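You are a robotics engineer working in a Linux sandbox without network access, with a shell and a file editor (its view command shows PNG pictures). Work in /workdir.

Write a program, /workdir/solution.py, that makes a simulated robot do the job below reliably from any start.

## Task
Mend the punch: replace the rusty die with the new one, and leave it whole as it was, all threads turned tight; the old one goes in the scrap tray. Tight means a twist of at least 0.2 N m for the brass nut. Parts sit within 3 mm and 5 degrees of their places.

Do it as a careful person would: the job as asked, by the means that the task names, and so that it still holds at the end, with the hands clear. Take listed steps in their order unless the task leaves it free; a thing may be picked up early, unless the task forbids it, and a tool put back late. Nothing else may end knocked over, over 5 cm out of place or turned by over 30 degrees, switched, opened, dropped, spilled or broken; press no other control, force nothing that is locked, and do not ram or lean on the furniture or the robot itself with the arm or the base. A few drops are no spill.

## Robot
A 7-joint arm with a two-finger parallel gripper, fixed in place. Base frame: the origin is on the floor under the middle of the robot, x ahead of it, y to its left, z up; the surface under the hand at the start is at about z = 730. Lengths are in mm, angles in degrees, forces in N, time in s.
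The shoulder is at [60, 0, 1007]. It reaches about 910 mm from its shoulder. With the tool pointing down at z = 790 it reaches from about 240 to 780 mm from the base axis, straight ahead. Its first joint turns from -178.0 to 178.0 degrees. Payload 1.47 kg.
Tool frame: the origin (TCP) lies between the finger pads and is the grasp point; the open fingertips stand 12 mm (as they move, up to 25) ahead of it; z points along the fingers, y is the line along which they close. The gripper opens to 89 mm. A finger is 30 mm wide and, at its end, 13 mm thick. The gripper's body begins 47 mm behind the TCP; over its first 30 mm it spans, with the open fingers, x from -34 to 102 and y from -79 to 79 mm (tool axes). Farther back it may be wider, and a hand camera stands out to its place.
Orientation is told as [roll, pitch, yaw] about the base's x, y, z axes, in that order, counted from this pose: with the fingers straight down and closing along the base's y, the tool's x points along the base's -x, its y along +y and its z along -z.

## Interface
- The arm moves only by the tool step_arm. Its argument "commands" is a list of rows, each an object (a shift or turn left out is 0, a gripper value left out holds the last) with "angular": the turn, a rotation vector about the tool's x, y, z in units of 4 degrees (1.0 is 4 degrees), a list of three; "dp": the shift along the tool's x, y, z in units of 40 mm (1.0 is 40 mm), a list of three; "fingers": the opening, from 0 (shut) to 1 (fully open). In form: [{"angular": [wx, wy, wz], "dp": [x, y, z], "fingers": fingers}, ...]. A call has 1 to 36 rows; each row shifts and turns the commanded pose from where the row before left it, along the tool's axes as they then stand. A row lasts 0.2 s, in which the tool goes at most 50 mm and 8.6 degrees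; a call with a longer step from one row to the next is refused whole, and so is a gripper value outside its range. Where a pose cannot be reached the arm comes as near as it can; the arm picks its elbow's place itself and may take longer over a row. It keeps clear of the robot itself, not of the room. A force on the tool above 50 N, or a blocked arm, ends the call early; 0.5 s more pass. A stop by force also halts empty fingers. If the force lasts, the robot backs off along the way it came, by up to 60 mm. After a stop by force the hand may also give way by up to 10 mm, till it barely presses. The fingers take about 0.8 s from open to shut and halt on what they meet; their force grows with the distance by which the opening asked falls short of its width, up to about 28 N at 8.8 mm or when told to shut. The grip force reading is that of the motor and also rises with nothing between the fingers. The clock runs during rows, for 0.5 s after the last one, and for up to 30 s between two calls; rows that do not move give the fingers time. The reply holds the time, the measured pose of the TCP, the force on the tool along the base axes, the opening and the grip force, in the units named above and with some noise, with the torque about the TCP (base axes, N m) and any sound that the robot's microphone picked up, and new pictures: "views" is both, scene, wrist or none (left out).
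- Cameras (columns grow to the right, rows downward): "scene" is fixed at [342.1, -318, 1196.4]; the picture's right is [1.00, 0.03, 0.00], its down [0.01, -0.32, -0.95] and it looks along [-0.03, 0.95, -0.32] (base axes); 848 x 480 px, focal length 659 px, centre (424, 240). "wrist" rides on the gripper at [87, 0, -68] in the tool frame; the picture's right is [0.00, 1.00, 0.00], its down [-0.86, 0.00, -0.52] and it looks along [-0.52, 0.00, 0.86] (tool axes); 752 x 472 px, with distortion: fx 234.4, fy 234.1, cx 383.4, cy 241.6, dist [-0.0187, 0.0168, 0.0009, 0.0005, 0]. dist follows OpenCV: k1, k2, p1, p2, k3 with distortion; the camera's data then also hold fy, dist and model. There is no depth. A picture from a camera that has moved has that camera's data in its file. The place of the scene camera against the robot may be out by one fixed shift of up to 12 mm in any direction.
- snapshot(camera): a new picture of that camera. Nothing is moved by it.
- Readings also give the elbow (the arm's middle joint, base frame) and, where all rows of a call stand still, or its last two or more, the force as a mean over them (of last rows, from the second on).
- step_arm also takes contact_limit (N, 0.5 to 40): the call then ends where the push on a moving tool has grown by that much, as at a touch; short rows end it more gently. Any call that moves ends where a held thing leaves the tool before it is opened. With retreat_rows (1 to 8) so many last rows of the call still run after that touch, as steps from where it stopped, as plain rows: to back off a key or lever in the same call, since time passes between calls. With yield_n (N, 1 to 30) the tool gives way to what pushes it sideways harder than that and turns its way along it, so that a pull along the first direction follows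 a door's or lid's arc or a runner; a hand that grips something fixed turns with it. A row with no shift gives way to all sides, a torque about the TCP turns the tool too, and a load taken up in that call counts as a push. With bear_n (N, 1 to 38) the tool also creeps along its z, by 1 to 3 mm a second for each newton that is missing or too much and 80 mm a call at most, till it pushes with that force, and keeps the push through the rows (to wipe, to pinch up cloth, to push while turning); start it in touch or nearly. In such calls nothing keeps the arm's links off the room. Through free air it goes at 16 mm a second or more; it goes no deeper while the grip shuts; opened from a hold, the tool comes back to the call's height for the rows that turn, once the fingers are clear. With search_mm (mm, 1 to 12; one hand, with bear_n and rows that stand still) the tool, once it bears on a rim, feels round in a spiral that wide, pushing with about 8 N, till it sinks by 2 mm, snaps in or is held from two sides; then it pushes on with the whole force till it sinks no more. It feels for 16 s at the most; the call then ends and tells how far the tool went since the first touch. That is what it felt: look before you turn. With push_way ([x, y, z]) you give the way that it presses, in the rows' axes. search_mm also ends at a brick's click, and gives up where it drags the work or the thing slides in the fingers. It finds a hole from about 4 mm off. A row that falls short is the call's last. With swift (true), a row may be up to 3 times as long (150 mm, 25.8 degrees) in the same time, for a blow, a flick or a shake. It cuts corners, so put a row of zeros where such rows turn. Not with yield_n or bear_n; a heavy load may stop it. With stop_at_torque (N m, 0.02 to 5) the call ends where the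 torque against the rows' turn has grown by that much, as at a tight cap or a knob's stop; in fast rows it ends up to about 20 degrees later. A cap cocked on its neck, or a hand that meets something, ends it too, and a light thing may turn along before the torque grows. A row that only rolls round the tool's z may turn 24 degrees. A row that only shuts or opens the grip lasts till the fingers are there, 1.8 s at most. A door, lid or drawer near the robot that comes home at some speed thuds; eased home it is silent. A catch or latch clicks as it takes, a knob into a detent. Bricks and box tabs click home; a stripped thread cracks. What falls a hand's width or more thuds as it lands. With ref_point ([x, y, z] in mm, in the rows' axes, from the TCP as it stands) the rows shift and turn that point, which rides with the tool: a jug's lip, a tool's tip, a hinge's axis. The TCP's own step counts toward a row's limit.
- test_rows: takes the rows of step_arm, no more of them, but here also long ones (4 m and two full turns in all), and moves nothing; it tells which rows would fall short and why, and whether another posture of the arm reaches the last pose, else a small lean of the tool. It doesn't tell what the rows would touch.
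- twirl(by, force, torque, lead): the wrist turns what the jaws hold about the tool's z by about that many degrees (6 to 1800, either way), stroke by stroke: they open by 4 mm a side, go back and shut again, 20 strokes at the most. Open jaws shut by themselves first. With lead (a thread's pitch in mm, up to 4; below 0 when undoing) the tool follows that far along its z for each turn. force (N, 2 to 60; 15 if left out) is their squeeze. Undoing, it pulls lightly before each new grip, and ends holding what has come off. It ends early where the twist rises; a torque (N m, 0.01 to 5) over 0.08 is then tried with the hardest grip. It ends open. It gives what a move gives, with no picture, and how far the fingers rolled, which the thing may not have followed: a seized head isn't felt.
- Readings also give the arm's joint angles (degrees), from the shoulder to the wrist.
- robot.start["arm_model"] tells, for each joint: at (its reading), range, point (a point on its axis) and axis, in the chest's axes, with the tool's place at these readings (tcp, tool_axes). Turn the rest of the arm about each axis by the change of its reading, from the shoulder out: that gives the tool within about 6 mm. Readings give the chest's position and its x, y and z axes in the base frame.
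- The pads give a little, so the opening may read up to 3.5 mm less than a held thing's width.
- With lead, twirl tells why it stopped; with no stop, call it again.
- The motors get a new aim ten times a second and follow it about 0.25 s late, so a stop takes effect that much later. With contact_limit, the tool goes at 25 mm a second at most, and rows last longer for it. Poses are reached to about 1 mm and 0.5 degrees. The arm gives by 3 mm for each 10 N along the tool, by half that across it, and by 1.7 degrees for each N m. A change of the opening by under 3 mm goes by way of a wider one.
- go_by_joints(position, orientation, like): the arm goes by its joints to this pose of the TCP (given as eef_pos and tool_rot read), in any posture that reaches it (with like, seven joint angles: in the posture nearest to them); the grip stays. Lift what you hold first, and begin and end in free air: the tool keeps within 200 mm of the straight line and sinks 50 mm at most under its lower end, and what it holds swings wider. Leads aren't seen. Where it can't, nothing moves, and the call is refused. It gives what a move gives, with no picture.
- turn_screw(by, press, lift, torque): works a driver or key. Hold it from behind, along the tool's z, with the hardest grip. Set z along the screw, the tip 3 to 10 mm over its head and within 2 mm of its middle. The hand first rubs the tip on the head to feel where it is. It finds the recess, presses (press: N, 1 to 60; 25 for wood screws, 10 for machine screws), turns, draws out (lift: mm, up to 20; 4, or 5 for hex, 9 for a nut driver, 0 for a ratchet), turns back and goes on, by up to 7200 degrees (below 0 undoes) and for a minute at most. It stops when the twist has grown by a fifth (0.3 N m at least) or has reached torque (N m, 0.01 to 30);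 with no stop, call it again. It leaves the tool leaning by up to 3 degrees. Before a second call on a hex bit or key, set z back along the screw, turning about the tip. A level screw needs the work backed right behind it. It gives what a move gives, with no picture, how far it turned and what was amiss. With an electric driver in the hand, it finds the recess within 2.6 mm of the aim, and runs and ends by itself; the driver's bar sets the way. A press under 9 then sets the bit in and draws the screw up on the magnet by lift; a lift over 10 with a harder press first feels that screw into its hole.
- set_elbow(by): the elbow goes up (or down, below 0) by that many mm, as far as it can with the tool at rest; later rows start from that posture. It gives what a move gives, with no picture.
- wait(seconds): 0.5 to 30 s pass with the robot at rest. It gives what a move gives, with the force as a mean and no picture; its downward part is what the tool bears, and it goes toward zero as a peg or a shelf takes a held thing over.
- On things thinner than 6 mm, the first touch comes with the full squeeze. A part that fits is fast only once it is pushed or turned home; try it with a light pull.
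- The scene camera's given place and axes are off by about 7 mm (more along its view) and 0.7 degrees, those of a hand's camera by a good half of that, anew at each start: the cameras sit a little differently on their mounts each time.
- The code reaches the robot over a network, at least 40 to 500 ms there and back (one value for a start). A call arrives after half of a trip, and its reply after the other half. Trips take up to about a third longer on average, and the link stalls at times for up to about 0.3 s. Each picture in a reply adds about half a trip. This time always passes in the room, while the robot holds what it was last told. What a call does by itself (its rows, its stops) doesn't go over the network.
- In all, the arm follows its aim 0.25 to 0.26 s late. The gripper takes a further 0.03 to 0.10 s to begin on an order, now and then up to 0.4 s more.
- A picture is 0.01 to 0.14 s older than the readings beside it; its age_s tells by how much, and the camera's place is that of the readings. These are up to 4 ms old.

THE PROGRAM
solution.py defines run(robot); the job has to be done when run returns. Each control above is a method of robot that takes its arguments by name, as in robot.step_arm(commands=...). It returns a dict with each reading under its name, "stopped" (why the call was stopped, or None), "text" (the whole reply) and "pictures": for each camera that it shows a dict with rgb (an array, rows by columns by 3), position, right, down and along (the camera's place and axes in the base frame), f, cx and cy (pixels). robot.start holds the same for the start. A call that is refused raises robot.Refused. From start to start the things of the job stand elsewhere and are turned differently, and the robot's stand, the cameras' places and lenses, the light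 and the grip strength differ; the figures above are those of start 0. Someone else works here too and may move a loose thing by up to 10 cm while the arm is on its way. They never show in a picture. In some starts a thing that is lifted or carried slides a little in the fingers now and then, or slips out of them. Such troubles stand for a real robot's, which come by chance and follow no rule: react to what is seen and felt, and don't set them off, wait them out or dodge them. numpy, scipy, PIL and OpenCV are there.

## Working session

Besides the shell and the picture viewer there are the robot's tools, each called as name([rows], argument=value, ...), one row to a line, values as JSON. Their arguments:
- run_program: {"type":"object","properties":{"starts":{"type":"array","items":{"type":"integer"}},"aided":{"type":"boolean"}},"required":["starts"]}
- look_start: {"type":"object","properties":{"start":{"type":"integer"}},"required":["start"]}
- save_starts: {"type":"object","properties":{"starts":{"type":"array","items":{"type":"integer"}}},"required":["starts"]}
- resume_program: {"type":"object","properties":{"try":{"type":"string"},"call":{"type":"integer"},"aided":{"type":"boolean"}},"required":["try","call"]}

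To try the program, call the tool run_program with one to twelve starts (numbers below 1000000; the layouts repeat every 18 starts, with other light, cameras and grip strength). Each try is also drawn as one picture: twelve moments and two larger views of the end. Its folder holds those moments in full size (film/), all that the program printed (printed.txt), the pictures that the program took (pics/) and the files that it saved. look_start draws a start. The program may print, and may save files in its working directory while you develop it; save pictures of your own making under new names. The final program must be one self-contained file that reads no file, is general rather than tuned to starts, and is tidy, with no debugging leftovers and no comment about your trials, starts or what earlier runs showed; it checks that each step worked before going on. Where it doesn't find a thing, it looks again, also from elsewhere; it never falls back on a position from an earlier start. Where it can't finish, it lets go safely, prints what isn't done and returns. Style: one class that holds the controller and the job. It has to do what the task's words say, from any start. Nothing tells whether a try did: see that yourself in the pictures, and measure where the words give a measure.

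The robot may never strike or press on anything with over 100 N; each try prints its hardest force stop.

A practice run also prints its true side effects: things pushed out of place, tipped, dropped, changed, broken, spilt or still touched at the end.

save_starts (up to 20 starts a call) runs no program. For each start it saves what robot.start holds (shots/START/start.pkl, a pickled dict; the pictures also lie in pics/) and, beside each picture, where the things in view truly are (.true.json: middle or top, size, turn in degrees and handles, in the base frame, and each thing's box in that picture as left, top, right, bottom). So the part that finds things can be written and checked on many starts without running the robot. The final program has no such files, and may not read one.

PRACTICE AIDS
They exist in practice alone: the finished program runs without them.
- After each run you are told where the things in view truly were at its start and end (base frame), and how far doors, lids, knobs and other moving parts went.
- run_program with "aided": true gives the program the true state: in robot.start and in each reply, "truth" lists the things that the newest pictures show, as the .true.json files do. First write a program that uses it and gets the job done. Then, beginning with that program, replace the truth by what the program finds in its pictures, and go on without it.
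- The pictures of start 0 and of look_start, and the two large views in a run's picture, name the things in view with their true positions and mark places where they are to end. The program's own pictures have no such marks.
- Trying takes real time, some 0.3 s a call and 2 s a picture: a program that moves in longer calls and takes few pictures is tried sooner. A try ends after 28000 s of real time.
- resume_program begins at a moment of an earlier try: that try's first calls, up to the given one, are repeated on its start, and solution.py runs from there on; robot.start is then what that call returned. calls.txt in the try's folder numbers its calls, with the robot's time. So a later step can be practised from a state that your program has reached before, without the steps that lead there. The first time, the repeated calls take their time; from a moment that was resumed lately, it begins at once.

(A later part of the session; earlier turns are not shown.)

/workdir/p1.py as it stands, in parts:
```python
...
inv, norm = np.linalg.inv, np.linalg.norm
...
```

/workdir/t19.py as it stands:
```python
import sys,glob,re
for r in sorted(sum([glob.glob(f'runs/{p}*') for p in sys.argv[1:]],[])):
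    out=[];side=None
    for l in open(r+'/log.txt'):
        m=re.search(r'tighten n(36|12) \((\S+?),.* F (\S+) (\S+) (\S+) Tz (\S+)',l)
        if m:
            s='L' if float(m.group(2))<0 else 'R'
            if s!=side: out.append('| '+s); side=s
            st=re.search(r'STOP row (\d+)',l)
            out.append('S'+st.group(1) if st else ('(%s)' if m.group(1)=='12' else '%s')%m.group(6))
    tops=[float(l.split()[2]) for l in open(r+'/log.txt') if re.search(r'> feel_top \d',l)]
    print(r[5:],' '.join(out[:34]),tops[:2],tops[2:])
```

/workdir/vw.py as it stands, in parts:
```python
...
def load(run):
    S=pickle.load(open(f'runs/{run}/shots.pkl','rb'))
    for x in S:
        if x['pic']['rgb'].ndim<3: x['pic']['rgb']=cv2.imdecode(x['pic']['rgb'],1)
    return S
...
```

run_program(starts=[211,216,218,207,214,215,212,204,206,220], aided=true)

```text
start 211: the program ran to its end; ended at 1399 s after 1012 calls; force stops 0; side effects: none; picture: runs/046_start211/film.png
truly, at the start (base frame, mm): die middle [350.0, 171.0, 739.0], turned 73.0 degrees; stripper pad middle [269.0, 396.0, 777.0], turned -45.0 degrees; punch head middle [269.0, 396.0, 795.0], turned -45.0 degrees; brass nut middle [233.0, 431.0, 803.0], turned -45.0 degrees; brass nut middle [304.0, 361.0, 803.0], turned -45.0 degrees; rusty die middle [269.0, 396.0, 761.0], turned -45.0 degrees; scrap tray top [170.0, 651.0, 734.0], turned -45.0 degrees; leaflet middle [448.0, 719.0, 863.0], turned -52.0 degrees
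truly, at the end (base frame, mm): die middle [268.0, 396.0, 761.0], turned -45.0 degrees; stripper pad middle [269.0, 396.0, 777.0], turned -46.0 degrees; punch head middle [269.0, 396.0, 795.0], turned -45.0 degrees; brass nut middle [233.0, 431.0, 803.0], turned 92.0 degrees; brass nut middle [304.0, 361.0, 803.0], turned -119.0 degrees; rusty die middle [169.0, 650.0, 743.0], turned 45.0 degrees; scrap tray top [170.0, 651.0, 734.0], turned -45.0 degrees; scrap tray middle [170.0, 651.0, 745.0], turned -45.0 degrees; leaflet middle [448.0, 719.0, 863.0], turned -52.0 degrees
The punch has its new die, and the rusty one is in the scrap tray.

start 216: the program ran to its end; ended at 1487 s after 1012 calls; force stops 0; side effects: none; picture: runs/046_start216/film.png
truly, at the start (base frame, mm): die middle [464.0, 469.0, 739.0], turned -152.0 degrees; stripper pad middle [304.0, 431.0, 777.0], turned -45.0 degrees; punch head middle [304.0, 431.0, 795.0], turned -45.0 degrees; brass nut middle [269.0, 467.0, 803.0], turned -45.0 degrees; brass nut middle [339.0, 396.0, 803.0], turned -45.0 degrees; rusty die middle [304.0, 431.0, 761.0], turned -45.0 degrees; scrap tray top [205.0, 686.0, 734.0], turned -45.0 degrees
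truly, at the end (base frame, mm): die middle [305.0, 431.0, 761.0], turned -45.0 degrees; stripper pad middle [304.0, 432.0, 777.0], turned -45.0 degrees; punch head middle [304.0, 431.0, 795.0], turned -45.0 degrees; brass nut middle [269.0, 467.0, 803.0], turned 88.0 degrees; brass nut middle [339.0, 396.0, 803.0], turned -133.0 degrees; rusty die middle [204.0, 687.0, 743.0], turned 45.0 degrees; scrap tray top [205.0, 686.0, 734.0], turned -45.0 degrees; scrap tray middle [205.0, 686.0, 745.0], turned -45.0 degrees; leaflet middle [579.0, 583.0, 863.0], turned -47.0 degrees
The punch has its new die, and the rusty one is in the scrap tray.

start 218: the program ran to its end; ended at 1322 s after 926 calls; force stops 0; side effects: none; picture: runs/046_start218/film.png
truly, at the start (base frame, mm): die middle [340.0, 408.0, 739.0], turned -115.0 degrees; stripper pad middle [163.0, 502.0, 777.0], turned -45.0 degrees; punch head middle [163.0, 502.0, 795.0], turned -45.0 degrees; brass nut middle [127.0, 537.0, 803.0], turned -45.0 degrees; brass nut middle [198.0, 467.0, 803.0], turned -45.0 degrees; rusty die middle [163.0, 502.0, 761.0], turned -45.0 degrees; scrap tray top [63.0, 757.0, 734.0], turned -45.0 degrees
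truly, at the end (base frame, mm): die middle [162.0, 502.0, 761.0], turned -45.0 degrees; stripper pad middle [162.0, 502.0, 777.0], turned -45.0 degrees; punch head middle [162.0, 502.0, 796.0], turned -45.0 degrees; brass nut middle [127.0, 537.0, 803.0], turned 13.0 degrees; brass nut middle [198.0, 467.0, 804.0], turned -168.0 degrees; rusty die middle [64.0, 763.0, 743.0], turned -136.0 degrees; scrap tray top [63.0, 757.0, 734.0], turned -45.0 degrees; scrap tray middle [63.0, 757.0, 745.0], turned -45.0 degrees; leaflet middle [416.0, 669.0, 863.0], turned -56.0 degrees
Trying again: the rusty die is not seen in the tray.
The punch has its new die, and the rusty one is in the scrap tray.

start 207: the program ran to its end; ended at 1484 s after 997 calls; force stops 0; side effects: none; picture: runs/046_start207/film.png
truly, at the start (base frame, mm): die middle [528.0, 103.0, 739.0], turned -151.0 degrees; stripper pad middle [420.0, 290.0, 777.0], turned -90.0 degrees; punch head middle [420.0, 290.0, 795.0], turned -90.0 degrees; brass nut middle [420.0, 340.0, 803.0], turned -90.0 degrees; brass nut middle [420.0, 240.0, 803.0], turned -90.0 degrees; rusty die middle [420.0, 290.0, 761.0], turned -90.0 degrees; scrap tray top [558.0, 238.0, 734.0], turned -174.0 degrees; scrap tray middle [558.0, 238.0, 745.0], turned -174.0 degrees; leaflet middle [774.0, 333.0, 863.0], turned -86.0 degrees
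truly, at the end (base frame, mm): die middle [420.0, 290.0, 761.0], turned -90.0 degrees; stripper pad middle [420.0, 290.0, 777.0], turned -90.0 degrees; punch head middle [420.0, 290.0, 795.0], turned -90.0 degrees; brass nut middle [420.0, 340.0, 803.0], turned -149.0 degrees; brass nut middle [420.0, 240.0, 803.0], turned -173.0 degrees; rusty die middle [557.0, 240.0, 743.0], turned -85.0 degrees; scrap tray top [558.0, 238.0, 734.0], turned -174.0 degrees; scrap tray middle [558.0, 238.0, 745.0], turned -174.0 degrees; leaflet middle [774.0, 333.0, 863.0], turned -86.0 degrees
The punch has its new die, and the rusty one is in the scrap tray.

start 214: the program ran to its end; ended at 1508 s after 1044 calls; force stops 0; side effects: none; picture: runs/046_start214/film.png
truly, at the start (base frame, mm): die middle [488.0, -33.0, 739.0], turned 80.0 degrees; stripper pad middle [420.0, 190.0, 777.0], turned -90.0 degrees; punch head middle [420.0, 190.0, 795.0], turned -90.0 degrees; brass nut middle [420.0, 240.0, 803.0], turned -90.0 degrees; brass nut middle [420.0, 140.0, 803.0], turned -90.0 degrees; rusty die middle [420.0, 190.0, 761.0], turned -90.0 degrees; scrap tray top [530.0, 440.0, 734.0], turned -90.0 degrees; scrap tray middle [530.0, 440.0, 745.0], turned -90.0 degrees
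truly, at the end (base frame, mm): die middle [421.0, 190.0, 761.0], turned -90.0 degrees; stripper pad middle [421.0, 190.0, 777.0], turned -90.0 degrees; punch head middle [421.0, 190.0, 795.0], turned -90.0 degrees; brass nut middle [420.0, 240.0, 803.0], turned -134.0 degrees; brass nut middle [420.0, 140.0, 804.0], turned -123.0 degrees; rusty die middle [531.0, 439.0, 743.0], turned 180.0 degrees; scrap tray top [530.0, 440.0, 734.0], turned -90.0 degrees; scrap tray middle [530.0, 440.0, 745.0], turned -90.0 degrees; leaflet middle [651.0, 90.0, 863.0], turned -85.0 degrees
Trying again: the pad slipped out of the fingers.
The punch has its new die, and the rusty one is in the scrap tray.

start 215: the program ran to its end; ended at 1627 s after 1078 calls; force stops 0; side effects: none; picture: runs/046_start215/film.png
truly, at the start (base frame, mm): die middle [594.0, 463.0, 739.0], turned -118.0 degrees; stripper pad middle [269.0, 537.0, 777.0], turned -45.0 degrees; punch head middle [269.0, 537.0, 795.0], turned -45.0 degrees; brass nut middle [233.0, 573.0, 803.0], turned -45.0 degrees; brass nut middle [304.0, 502.0, 803.0], turned -45.0 degrees; rusty die middle [269.0, 537.0, 761.0], turned -45.0 degrees; scrap tray top [170.0, 792.0, 734.0], turned -45.0 degrees; scrap tray middle [170.0, 792.0, 745.0], turned -45.0 degrees
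truly, at the end (base frame, mm): die middle [269.0, 537.0, 761.0], turned -45.0 degrees; stripper pad middle [269.0, 537.0, 777.0], turned -46.0 degrees; punch head middle [269.0, 537.0, 795.0], turned -46.0 degrees; brass nut middle [233.0, 573.0, 803.0], turned 80.0 degrees; brass nut middle [304.0, 502.0, 803.0], turned -38.0 degrees; rusty die middle [171.0, 799.0, 743.0], turned 45.0 degrees; scrap tray top [169.0, 792.0, 734.0], turned -45.0 degrees; scrap tray middle [169.0, 792.0, 745.0], turned -45.0 degrees; leaflet middle [461.0, 815.0, 863.0], turned -30.0 degrees
Trying again: the pad slipped out of the fingers.
Trying again: the pad slipped out of the fingers.
The punch has its new die, and the rusty one is in the scrap tray.

start 212: the program ran to its end; ended at 1344 s after 990 calls; force stops 0; side effects: none; picture: runs/046_start212/film.png
truly, at the start (base frame, mm): die middle [497.0, 460.0, 739.0], turned -28.0 degrees; stripper pad middle [304.0, 502.0, 777.0], turned -45.0 degrees; punch head middle [304.0, 502.0, 795.0], turned -45.0 degrees; brass nut middle [269.0, 537.0, 803.0], turned -45.0 degrees; brass nut middle [339.0, 467.0, 803.0], turned -45.0 degrees; rusty die middle [304.0, 502.0, 761.0], turned -45.0 degrees; scrap tray top [205.0, 757.0, 734.0], turned -45.0 degrees
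truly, at the end (base frame, mm): die middle [304.0, 502.0, 761.0], turned -45.0 degrees; stripper pad middle [304.0, 502.0, 777.0], turned -45.0 degrees; punch head middle [304.0, 502.0, 795.0], turned -45.0 degrees; brass nut middle [269.0, 537.0, 803.0], turned -106.0 degrees; brass nut middle [339.0, 467.0, 803.0], turned 9.0 degrees; rusty die middle [207.0, 765.0, 743.0], turned -135.0 degrees; scrap tray top [205.0, 757.0, 734.0], turned -45.0 degrees; scrap tray middle [205.0, 757.0, 745.0], turned -45.0 degrees; leaflet middle [544.0, 705.0, 863.0], turned -52.0 degrees
The punch has its new die, and the rusty one is in the scrap tray.

start 204: the program ran to its end; ended at 1743 s after 1012 calls; force stops 0; side effects: none; picture: runs/046_start204/film.png
truly, at the start (base frame, mm): die middle [461.0, 437.0, 739.0], turned -70.0 degrees; stripper pad middle [198.0, 537.0, 777.0], turned -45.0 degrees; punch head middle [198.0, 537.0, 795.0], turned -45.0 degrees; brass nut middle [163.0, 573.0, 803.0], turned -45.0 degrees; brass nut middle [233.0, 502.0, 803.0], turned -45.0 degrees; rusty die middle [198.0, 537.0, 761.0], turned -45.0 degrees; scrap tray top [99.0, 792.0, 734.0], turned -45.0 degrees; scrap tray middle [99.0, 792.0, 745.0], turned -45.0 degrees
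truly, at the end (base frame, mm): die middle [199.0, 538.0, 761.0], turned -45.0 degrees; stripper pad middle [198.0, 537.0, 777.0], turned -45.0 degrees; punch head middle [198.0, 537.0, 795.0], turned -45.0 degrees; brass nut middle [163.0, 573.0, 803.0], turned 27.0 degrees; brass nut middle [233.0, 502.0, 803.0], turned -120.0 degrees; rusty die middle [99.0, 802.0, 743.0], turned 44.0 degrees; scrap tray top [99.0, 792.0, 734.0], turned -45.0 degrees; scrap tray middle [99.0, 792.0, 745.0], turned -45.0 degrees; leaflet middle [432.0, 707.0, 863.0], turned -47.0 degrees
Trying again: the new die slipped out of the fingers.
The punch has its new die, and the rusty one is in the scrap tray.

start 206: the program ran to its end; ended at 1528 s after 946 calls; force stops 0; side effects: none; picture: runs/046_start206/film.png
truly, at the start (base frame, mm): die middle [201.0, 321.0, 739.0], turned -84.0 degrees; stripper pad middle [233.0, 431.0, 777.0], turned -45.0 degrees; punch head middle [233.0, 431.0, 795.0], turned -45.0 degrees; brass nut middle [198.0, 467.0, 803.0], turned -45.0 degrees; brass nut middle [269.0, 396.0, 803.0], turned -45.0 degrees; rusty die middle [233.0, 431.0, 761.0], turned -45.0 degrees; scrap tray top [134.0, 686.0, 734.0], turned -45.0 degrees
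truly, at the end (base frame, mm): die middle [234.0, 431.0, 761.0], turned -45.0 degrees; stripper pad middle [234.0, 432.0, 777.0], turned -45.0 degrees; punch head middle [233.0, 431.0, 795.0], turned -45.0 degrees; brass nut middle [198.0, 467.0, 803.0], turned 89.0 degrees; brass nut middle [269.0, 396.0, 803.0], turned -108.0 degrees; rusty die middle [135.0, 687.0, 743.0], turned -135.0 degrees; scrap tray top [134.0, 686.0, 734.0], turned -45.0 degrees; scrap tray middle [134.0, 686.0, 745.0], turned -45.0 degrees; leaflet middle [469.0, 694.0, 863.0], turned -44.0 degrees
The punch has its new die, and the rusty one is in the scrap tray.

start 220: the program ran to its end; ended at 1716 s after 960 calls; force stops 0; side effects: none; picture: runs/046_start220/film.png
truly, at the start (base frame, mm): die middle [282.0, 573.0, 739.0], turned 150.0 degrees; stripper pad middle [127.0, 537.0, 777.0], turned -45.0 degrees; punch head middle [127.0, 537.0, 795.0], turned -45.0 degrees; brass nut middle [92.0, 573.0, 803.0], turned -45.0 degrees; brass nut middle [163.0, 502.0, 803.0], turned -45.0 degrees; rusty die middle [127.0, 537.0, 761.0], turned -45.0 degrees; scrap tray top [28.0, 792.0, 734.0], turned -45.0 degrees
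truly, at the end (base frame, mm): die middle [127.0, 537.0, 761.0], turned -45.0 degrees; stripper pad middle [127.0, 538.0, 777.0], turned -46.0 degrees; punch head middle [128.0, 537.0, 795.0], turned -45.0 degrees; brass nut middle [92.0, 573.0, 803.0], turned 45.0 degrees; brass nut middle [163.0, 502.0, 803.0], turned 71.0 degrees; rusty die middle [29.0, 801.0, 743.0], turned 43.0 degrees; scrap tray top [28.0, 792.0, 734.0], turned -45.0 degrees; scrap tray middle [28.0, 792.0, 745.0], turned -45.0 degrees; leaflet middle [296.0, 896.0, 863.0], turned -44.0 degrees
The punch has its new die, and the rusty one is in the scrap tray.
```

```bash
cd /workdir; for r in runs/046_*; do python t19.py ${r#runs/}; grep PROBE $r/log.txt; done
```

```text
046_start204 | L -0.02 S22 (0.22) | R 0.16 S14 (0.05) | L S5 (0.28) | R S3 (0.24) [106.2, 106.3] [113.5, 108.2, 106.8, 106.5, 113.6, 108.2, 106.9, 106.7]
PROBE R braced on [-13.0, -24.0] [('punch head', [198.0, 537.0, 795.0], 0)]
PROBE L braced on [-1.0, -1.0] [('punch head', [198.0, 537.0, 795.0], 0)]
PROBE R 126:0.07 118:0.09 114:0.01 108:0.07 100:0.12 92:0.05 83:0.09 74:0.14 66:0.17 57:0.18 48:0.20 48:0.07 43:0.19 34:0.25 26:0.26 18:0.26 10:0.29 4:0.21 4:0.14 4:-0.01 3:0.32 1:0.07
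PROBE L 126:0.03 117:0.03 108:0.03 100:0.02 90:0.03 81:0.03 72:0.06 63:0.08 54:0.10 46:0.17 39:0.26 36:0.24 30:0.34 30:0.16 30:0.08 30:0.19 29:0.24 29:0.11 29:0.09 29:0.24 29:0.17 29:0.04
046_start206 | L 0.09 S9 (0.22) | R 0.07 S10 (0.04) | L S3 (0.16) | R S6 (0.21) [106.1, 106.1] [113.7, 107.8, 106.8, 106.4, 113.6, 108.1, 106.6, 106.4]
PROBE R braced on [-12.0, -18.0] [('punch head', [233.0, 431.0, 795.0], 0)]
PROBE L braced on [-2.0, -5.0] [('punch head', [233.0, 431.0, 795.0], 0)]
PROBE R 126:0.06 117:0.04 108:0.07 99:0.08 90:0.11 81:0.16 72:0.13 63:0.14 54:0.14 45:0.16 36:0.18 33:0.22 24:0.17 15:0.26 8:0.29 1:0.38 1:0.09 1:0.11 1:0.12 0:0.24 0:0.15 0:0.13
PROBE L 126:0.01 117:0.05 108:0.02 99:0.02 90:0.04 81:0.02 72:0.05 64:0.06 55:0.09 49:0.08 49:0.15 45:0.08 43:0.11 36:0.16 29:0.24 24:0.24 24:0.18 23:0.08 23:0.27 23:0.23 23:0.09 23:0.20
046_start207 | L 0.11 S12 (0.25) | R 0.05 S35 (0.24) | L S4 (0.19) | R S17 (0.3) [106.0, 106.2] [113.6, 108.0, 106.6, 106.3, 113.6, 108.2, 106.6]
PROBE R braced on [-21.0, -23.0] [('punch head', [420.0, 290.0, 795.0], 0)]
PROBE L braced on [0.0, 0.0] [('punch head', [419.0, 290.0, 795.0], 0)]
PROBE R 127:0.04 118:0.07 109:-0.02 101:0.06 92:0.09 83:0.13 74:0.09 65:0.12 56:0.10 48:0.15 40:0.15 38:0.16 31:0.25 23:0.22 15:0.17 10:0.19 10:0.07 10:0.05 9:0.23 4:0.22 4:0.13 4:0.02
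PROBE L 126:0.01 117:0.01 108:0.10 99:0.03 90:0.02 81:0.03 72:0.05 63:0.05 54:0.13 51:0.08 51:-0.01 51:0.01 49:0.12 41:0.15 35:0.32 34:0.11 34:0.01 34:0.11 33:0.16 33:0.07 33:0.02 33:0.20
046_start211 | L 0.26 S7 (0.14) | R 0.14 S11 (0.13) | L S2 (0.24) | R S7 (0.31) [106.0, 106.1] [113.4, 108.0, 106.7, 106.1, 113.6, 108.2, 106.4]
PROBE R braced on [-14.0, -21.0] [('punch head', [268.0, 396.0, 795.0], 0)]
PROBE L braced on [-2.0, -5.0] [('punch head', [269.0, 395.0, 795.0], 0)]
PROBE R 128:0.02 119:0.06 110:0.10 101:0.13 92:0.15 84:0.09 75:0.14 66:0.14 57:0.16 49:0.20 40:0.24 37:0.19 29:0.27 21:0.34 13:0.34 5:0.33 2:0.32 1:0.11 1:0.10 1:0.28 1:0.13 1:0.13
PROBE L 127:0.01 118:0.01 110:0.02 101:0.05 93:0.06 84:0.03 78:0.04 69:0.00 61:0.09 53:0.17 45:0.11 45:0.11 39:0.21 33:0.32 28:0.21 28:0.18 28:0.05 28:0.33 27:0.29 27:0.11 27:0.16 26:0.24
046_start212 | L 0.05 0.14 S13 (0.31) | R 0.23 S9 (0.05) | L S5 (0.28) | R S5 (0.21) [106.1, 106.1] [113.5, 108.1, 106.5, 113.4, 108.1, 106.7, 106.4]
PROBE R braced on [-16.0, -20.0] [('punch head', [304.0, 502.0, 795.0], 0)]
PROBE L braced on [0.0, -2.0] [('punch head', [304.0, 502.0, 795.0], 0)]
PROBE R 125:0.05 116:0.05 107:0.10 99:0.04 89:0.09 81:0.10 72:0.14 63:0.09 54:0.15 46:0.17 45:0.08 36:0.16 29:0.16 29:0.10 28:0.18 21:0.23 13:0.28 5:0.32 1:0.22 1:0.15 1:-0.04 0:0.24
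PROBE L 126:-0.01 117:0.04 108:0.01 99:0.01 90:0.04 81:0.07 72:0.02 63:0.08 55:0.08 46:0.15 43:0.16 34:0.25 31:0.22 31:0.02 31:0.17 27:0.32 26:0.20 26:0.09 26:0.17 25:0.23 25:0.17 25:0.05
046_start214 | L S7 (0.2) | R S9 (0.16) | L S6 (0.26) | R S9 (0.21) [105.9, 106.1] [113.5, 107.8, 106.8, 106.5, 105.6, 113.6, 108.1, 106.7, 106.3]
PROBE R braced on [-17.0, -17.0] [('punch head', [420.0, 190.0, 795.0], 0)]
PROBE L braced on [-2.0, -3.0] [('punch head', [420.0, 190.0, 795.0], 0)]
PROBE R 129:0.07 120:0.03 112:0.10 103:0.08 94:0.18 86:0.16 77:0.18 69:0.18 60:0.11 52:0.25 44:0.21 43:0.18 35:0.23 27:0.29 19:0.24 17:0.16 17:0.06 17:0.18 12:0.30 11:0.18 11:0.02 10:0.13
PROBE L 132:0.05 123:-0.04 114:-0.06 105:0.03 95:-0.02 87:-0.01 78:0.05 68:0.03 59:0.15 50:0.23 42:0.26 41:0.20 41:0.15 41:0.01 40:0.24 38:0.09 38:0.09 38:-0.06 37:0.25 37:0.18 37:0.07 37:0.19
046_start215 | L S31 (0.03) | R S36 (-0.01) | L S3 (0.29) | R S3 (0.23) [106.0, 106.1] [113.6, 107.8, 106.8, 106.3, 113.5, 108.2, 106.6, 106.5]
PROBE R braced on [-15.0, -21.0] [('punch head', [268.0, 537.0, 795.0], 0)]
PROBE L braced on [-2.0, -3.0] [('punch head', [268.0, 537.0, 795.0], 0)]
PROBE R 126:0.07 117:0.08 109:0.09 100:0.13 91:0.13 83:0.11 74:0.15 65:0.14 56:0.13 48:0.21 40:0.14 39:0.00 35:0.14 28:0.17 19:0.26 11:0.16 3:0.33 1:0.27 0:0.10 0:0.12 0:0.22 0:0.16
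PROBE L 130:0.02 121:0.04 112:0.00 103:0.05 94:0.03 85:0.06 76:0.06 68:0.07 58:0.10 50:0.13 42:0.18 34:0.16 34:0.14 34:0.20 28:0.26 24:0.26 24:0.10 24:-0.07 24:0.37 23:0.19 23:0.07 23:0.17
046_start216 | L 0.18 S8 (0.15) | R 0.2 S13 (0.17) | L S2 (0.19) | R S3 (0.33) [106.1, 106.2] [113.5, 108.1, 106.6, 106.6, 106.2, 113.8, 107.8, 106.9, 106.6]
PROBE R braced on [-24.0, -27.0] [('punch head', [304.0, 431.0, 795.0], 0)]
PROBE L braced on [-3.0, -5.0] [('punch head', [304.0, 431.0, 795.0], 0)]
PROBE R 139:0.05 130:0.10 121:0.07 111:0.10 103:0.11 94:0.11 84:0.12 76:0.18 67:0.14 57:0.20 48:0.18 41:0.20 34:0.22 26:0.27 17:0.24 9:0.36 1:0.43 -1:0.25 -1:0.16 -1:0.17 -2:0.26 -2:0.18
PROBE L 126:0.04 117:0.02 109:0.03 100:0.04 91:0.06 82:0.08 73:0.03 64:0.08 55:0.05 46:0.16 38:0.24 38:0.06 34:0.11 28:0.30 26:0.25 26:0.16 26:0.20 25:0.25 25:0.22 25:0.12 25:0.35 24:0.24
046_start218 | L 0.01 S31 (0.15) | R 0.14 S27 (0.28) | L S4 (0.44) | R S9 (0.28) [106.2, 106.2] [113.7, 107.9, 106.8, 106.4, 113.6, 108.2, 106.6]
PROBE R braced on [-3.0, -3.0] [('punch head', [163.0, 501.0, 795.0], 0)]
PROBE L braced on [-5.0, -8.0] [('punch head', [163.0, 501.0, 795.0], 0)]
PROBE R 126:0.05 117:0.07 108:0.06 99:0.01 89:0.04 80:0.07 71:0.04 62:0.05 53:0.07 44:0.06 35:0.05 26:0.04 17:0.00 8:0.01 -1:0.04 -10:0.04 -19:0.01 -27:0.06 -36:0.02 -45:0.03 -54:0.05 -63:0.05
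PROBE L 126:0.02 117:0.02 108:-0.01 99:0.04 90:0.01 81:0.00 72:0.04 63:0.04 54:0.03 45:0.03 36:0.01 27:0.03 18:0.03 9:0.09 1:0.18 -7:0.24 -14:0.22 -19:0.29 -20:0.15 -20:0.06 -20:0.28 -21:0.28
046_start220 | L 0.03 0.01 S24 (0.09) | R S26 (0.02) | L S7 (0.03) | R S3 (0.21) [106.3, 106.0] [113.6, 108.2, 106.6, 113.6, 107.9, 106.6, 106.3]
PROBE R braced on [-12.0, -16.0] [('punch head', [127.0, 537.0, 795.0], 0)]
PROBE L braced on [-3.0, -5.0] [('punch head', [127.0, 537.0, 795.0], 0)]
PROBE R 129:-0.06 122:0.07 113:0.07 105:0.04 96:0.05 87:0.10 79:0.12 70:0.12 62:0.10 53:0.10 44:0.13 44:0.16 37:0.16 29:0.16 21:0.26 13:0.25 8:0.27 8:0.19 8:0.05 7:0.27 2:0.22 2:0.16
PROBE L 125:0.02 116:0.04 107:0.02 98:0.06 89:0.05 80:0.04 71:0.07 62:0.04 54:0.09 45:0.15 36:0.18 35:0.03 28:0.21 21:0.24 17:0.23 17:0.17 17:0.03 16:0.33 16:0.19 16:0.11 16:0.24 16:0.24
```

```bash
cd /workdir && cat > t20.py <<'E'
import pickle,sys,glob,numpy as np
def wrap(a): return (a+180)%360-180
for r in sorted(sum([glob.glob(f'runs/{p}*') for p in sys.argv[1:]],[])):
    S=pickle.load(open(r+'/shots.pkl','rb')); P=S[-1]['punch']
    k0=max([i for i,s in enumerate(S) if 'inspect' in s['tag']],default=6)
    if r.endswith('211'): print([t for t in S[k0+1]['truth'] if 'nut' in t['name'] or 'head' in t['name']])
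    for side in (-50,50):
        home=(P@[side,0,0,1])[:2]; a=0;last=None;rows=[]
        for s in S[k0:]:
            t=[t for t in s['truth'] if 'nut' in t['name'] and np.linalg.norm(np.array(t['centre'][:2])-home)<9]
            if not t: continue
            t=t[0]
            if last is not None: a+=wrap(t['yaw']-last)
            last=t['yaw']; rows.append((a,t['centre'][2],*t['foot_top_z']))
        rows=np.array(rows); out=[]
        for c in (1,2,3):
            for z in sorted(set(rows[:,c])): out.append('%d:[%d,%d]'%(z,rows[rows[:,c]==z,0].min(),rows[rows[:,c]==z,0].max()))
            out.append('|')
        print(r[5:],side,*out)
E
python t20.py 044 045_start211 045_start207 046
```

```text
044_start206 -50 803:[0,0] | 796:[0,0] | 811:[0,0] |
044_start206 50 803:[0,18] 804:[19,265] | 796:[0,171] 797:[183,265] | 811:[0,159] 812:[171,265] |
044_start207 -50 803:[0,0] | 796:[0,0] | 811:[0,0] |
044_start207 50 803:[0,13] 804:[19,265] | 796:[0,167] 797:[179,265] | 811:[0,156] 812:[167,265] |
[{'name': 'punch head', 'centre': [269.0, 396.0, 795.0], 'size': [128.0, 44.0, 45.0], 'yaw': -45.0, 'tilt': 0, 'foot_top_z': [773.0, 818.0]}, {'name': 'brass nut', 'centre': [233.0, 431.0, 803.0], 'size': [27.0, 27.0, 15.0], 'yaw': -45.0, 'tilt': 0, 'foot_top_z': [796.0, 811.0]}, {'name': 'brass nut', 'centre': [304.0, 361.0, 803.0], 'size': [27.0, 27.0, 15.0], 'yaw': -45.0, 'tilt': 0, 'foot_top_z': [796.0, 811.0]}]
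044_start211 -50 803:[0,0] | 796:[0,0] | 811:[0,0] |
044_start211 50 803:[0,17] 804:[21,265] | 796:[0,170] 797:[182,265] | 811:[0,159] 812:[170,265] |
044_start214 -50 803:[0,0] | 796:[0,0] | 811:[0,0] |
044_start214 50 803:[0,13] 804:[22,266] | 796:[0,166] 797:[177,266] | 811:[0,159] 812:[166,266] |
044_start216 -50 803:[0,0] | 796:[0,0] | 811:[0,0] |
044_start216 50 803:[0,13] 804:[20,265] | 796:[0,168] 797:[180,265] | 811:[0,156] 812:[168,265] |
044_start218 -50 803:[0,0] | 796:[0,0] | 811:[0,0] |
044_start218 50 803:[0,13] 804:[25,265] | 796:[0,158] 797:[170,265] | 811:[0,158] 812:[170,265] |
045_start207 -50 803:[0,18] 804:[39,160] | 796:[0,160] | 811:[0,160] |
045_start207 50 803:[0,13] 804:[22,161] | 796:[0,161] | 811:[0,161] |
[{'name': 'punch head', 'centre': [269.0, 396.0, 795.0], 'size': [128.0, 44.0, 45.0], 'yaw': -45.0, 'tilt': 0, 'foot_top_z': [773.0, 818.0]}, {'name': 'brass nut', 'centre': [233.0, 431.0, 803.0], 'size': [27.0, 27.0, 15.0], 'yaw': -45.0, 'tilt': 0, 'foot_top_z': [796.0, 811.0]}, {'name': 'brass nut', 'centre': [304.0, 361.0, 803.0], 'size': [27.0, 27.0, 15.0], 'yaw': -45.0, 'tilt': 0, 'foot_top_z': [796.0, 811.0]}]
045_start211 -50 803:[0,9] 804:[24,161] | 796:[0,161] | 811:[0,161] 812:[161,161] |
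045_start211 50 803:[0,16] 804:[37,161] | 796:[0,161] | 811:[0,161] |
046_start204 -50 803:[-1,72] 804:[81,135] | 796:[-1,135] | 811:[-1,135] |
046_start204 50 803:[-24,26] 804:[34,135] | 796:[-24,135] | 811:[-24,135] |
046_start206 -50 803:[-5,64] 804:[72,135] | 796:[-5,135] | 811:[-5,135] |
046_start206 50 803:[-18,24] 804:[33,135] | 796:[-18,135] | 811:[-18,135] |
046_start207 -50 803:[0,72] 804:[81,135] | 796:[0,135] | 811:[0,135] |
046_start207 50 803:[-23,15] 804:[23,135] | 796:[-23,135] | 811:[-23,135] |
[{'name': 'punch head', 'centre': [268.0, 396.0, 795.0], 'size': [128.0, 44.0, 45.0], 'yaw': -45.0, 'tilt': 0, 'foot_top_z': [773.0, 818.0]}, {'name': 'brass nut', 'centre': [233.0, 431.0, 803.0], 'size': [27.0, 27.0, 15.0], 'yaw': 66.0, 'tilt': 0, 'foot_top_z': [796.0, 811.0]}, {'name': 'brass nut', 'centre': [304.0, 361.0, 803.0], 'size': [27.0, 27.0, 15.0], 'yaw': -120.0, 'tilt': 0, 'foot_top_z': [796.0, 811.0]}]
046_start211 -50 803:[-5,69] 804:[78,135] | 796:[-5,135] | 811:[-5,135] |
046_start211 50 803:[-21,29] 804:[37,137] | 796:[-21,137] | 811:[-21,137] |
046_start212 -50 803:[-2,63] 804:[72,135] | 796:[-2,135] | 811:[-2,135] |
046_start212 50 803:[-20,29] 804:[36,134] | 796:[-20,134] | 811:[-20,134] |
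046_start214 -50 803:[-3,87] 804:[95,142] | 796:[-3,142] | 811:[-3,142] |
046_start214 50 803:[-17,-16] 804:[0,136] | 796:[-17,136] | 811:[-17,136] |
046_start215 -50 803:[-2,69] 804:[77,140] | 796:[-2,140] | 811:[-2,140] |
046_start215 50 803:[-21,28] 804:[35,135] | 796:[-21,135] | 811:[-21,135] |
046_start216 -50 803:[-4,74] 804:[83,136] | 796:[-4,136] | 811:[-4,136] |
046_start216 50 803:[-27,26] 804:[34,148] | 796:[-27,148] | 811:[-27,148] |
046_start218 -50 803:[-21,81] 804:[90,135] | 796:[-21,135] | 811:[-21,135] |
046_start218 50 803:[-3,0] 804:[-180,-45] 805:[-36,135] | 796:[-3,0] 797:[-180,99] 798:[108,135] | 811:[-3,0] 812:[-180,99] 813:[108,135] |
046_start220 -50 803:[-5,62] 804:[71,134] | 796:[-5,134] | 811:[-5,134] |
046_start220 50 803:[-16,29] 804:[37,135] | 796:[-16,135] | 811:[-16,135] |
```

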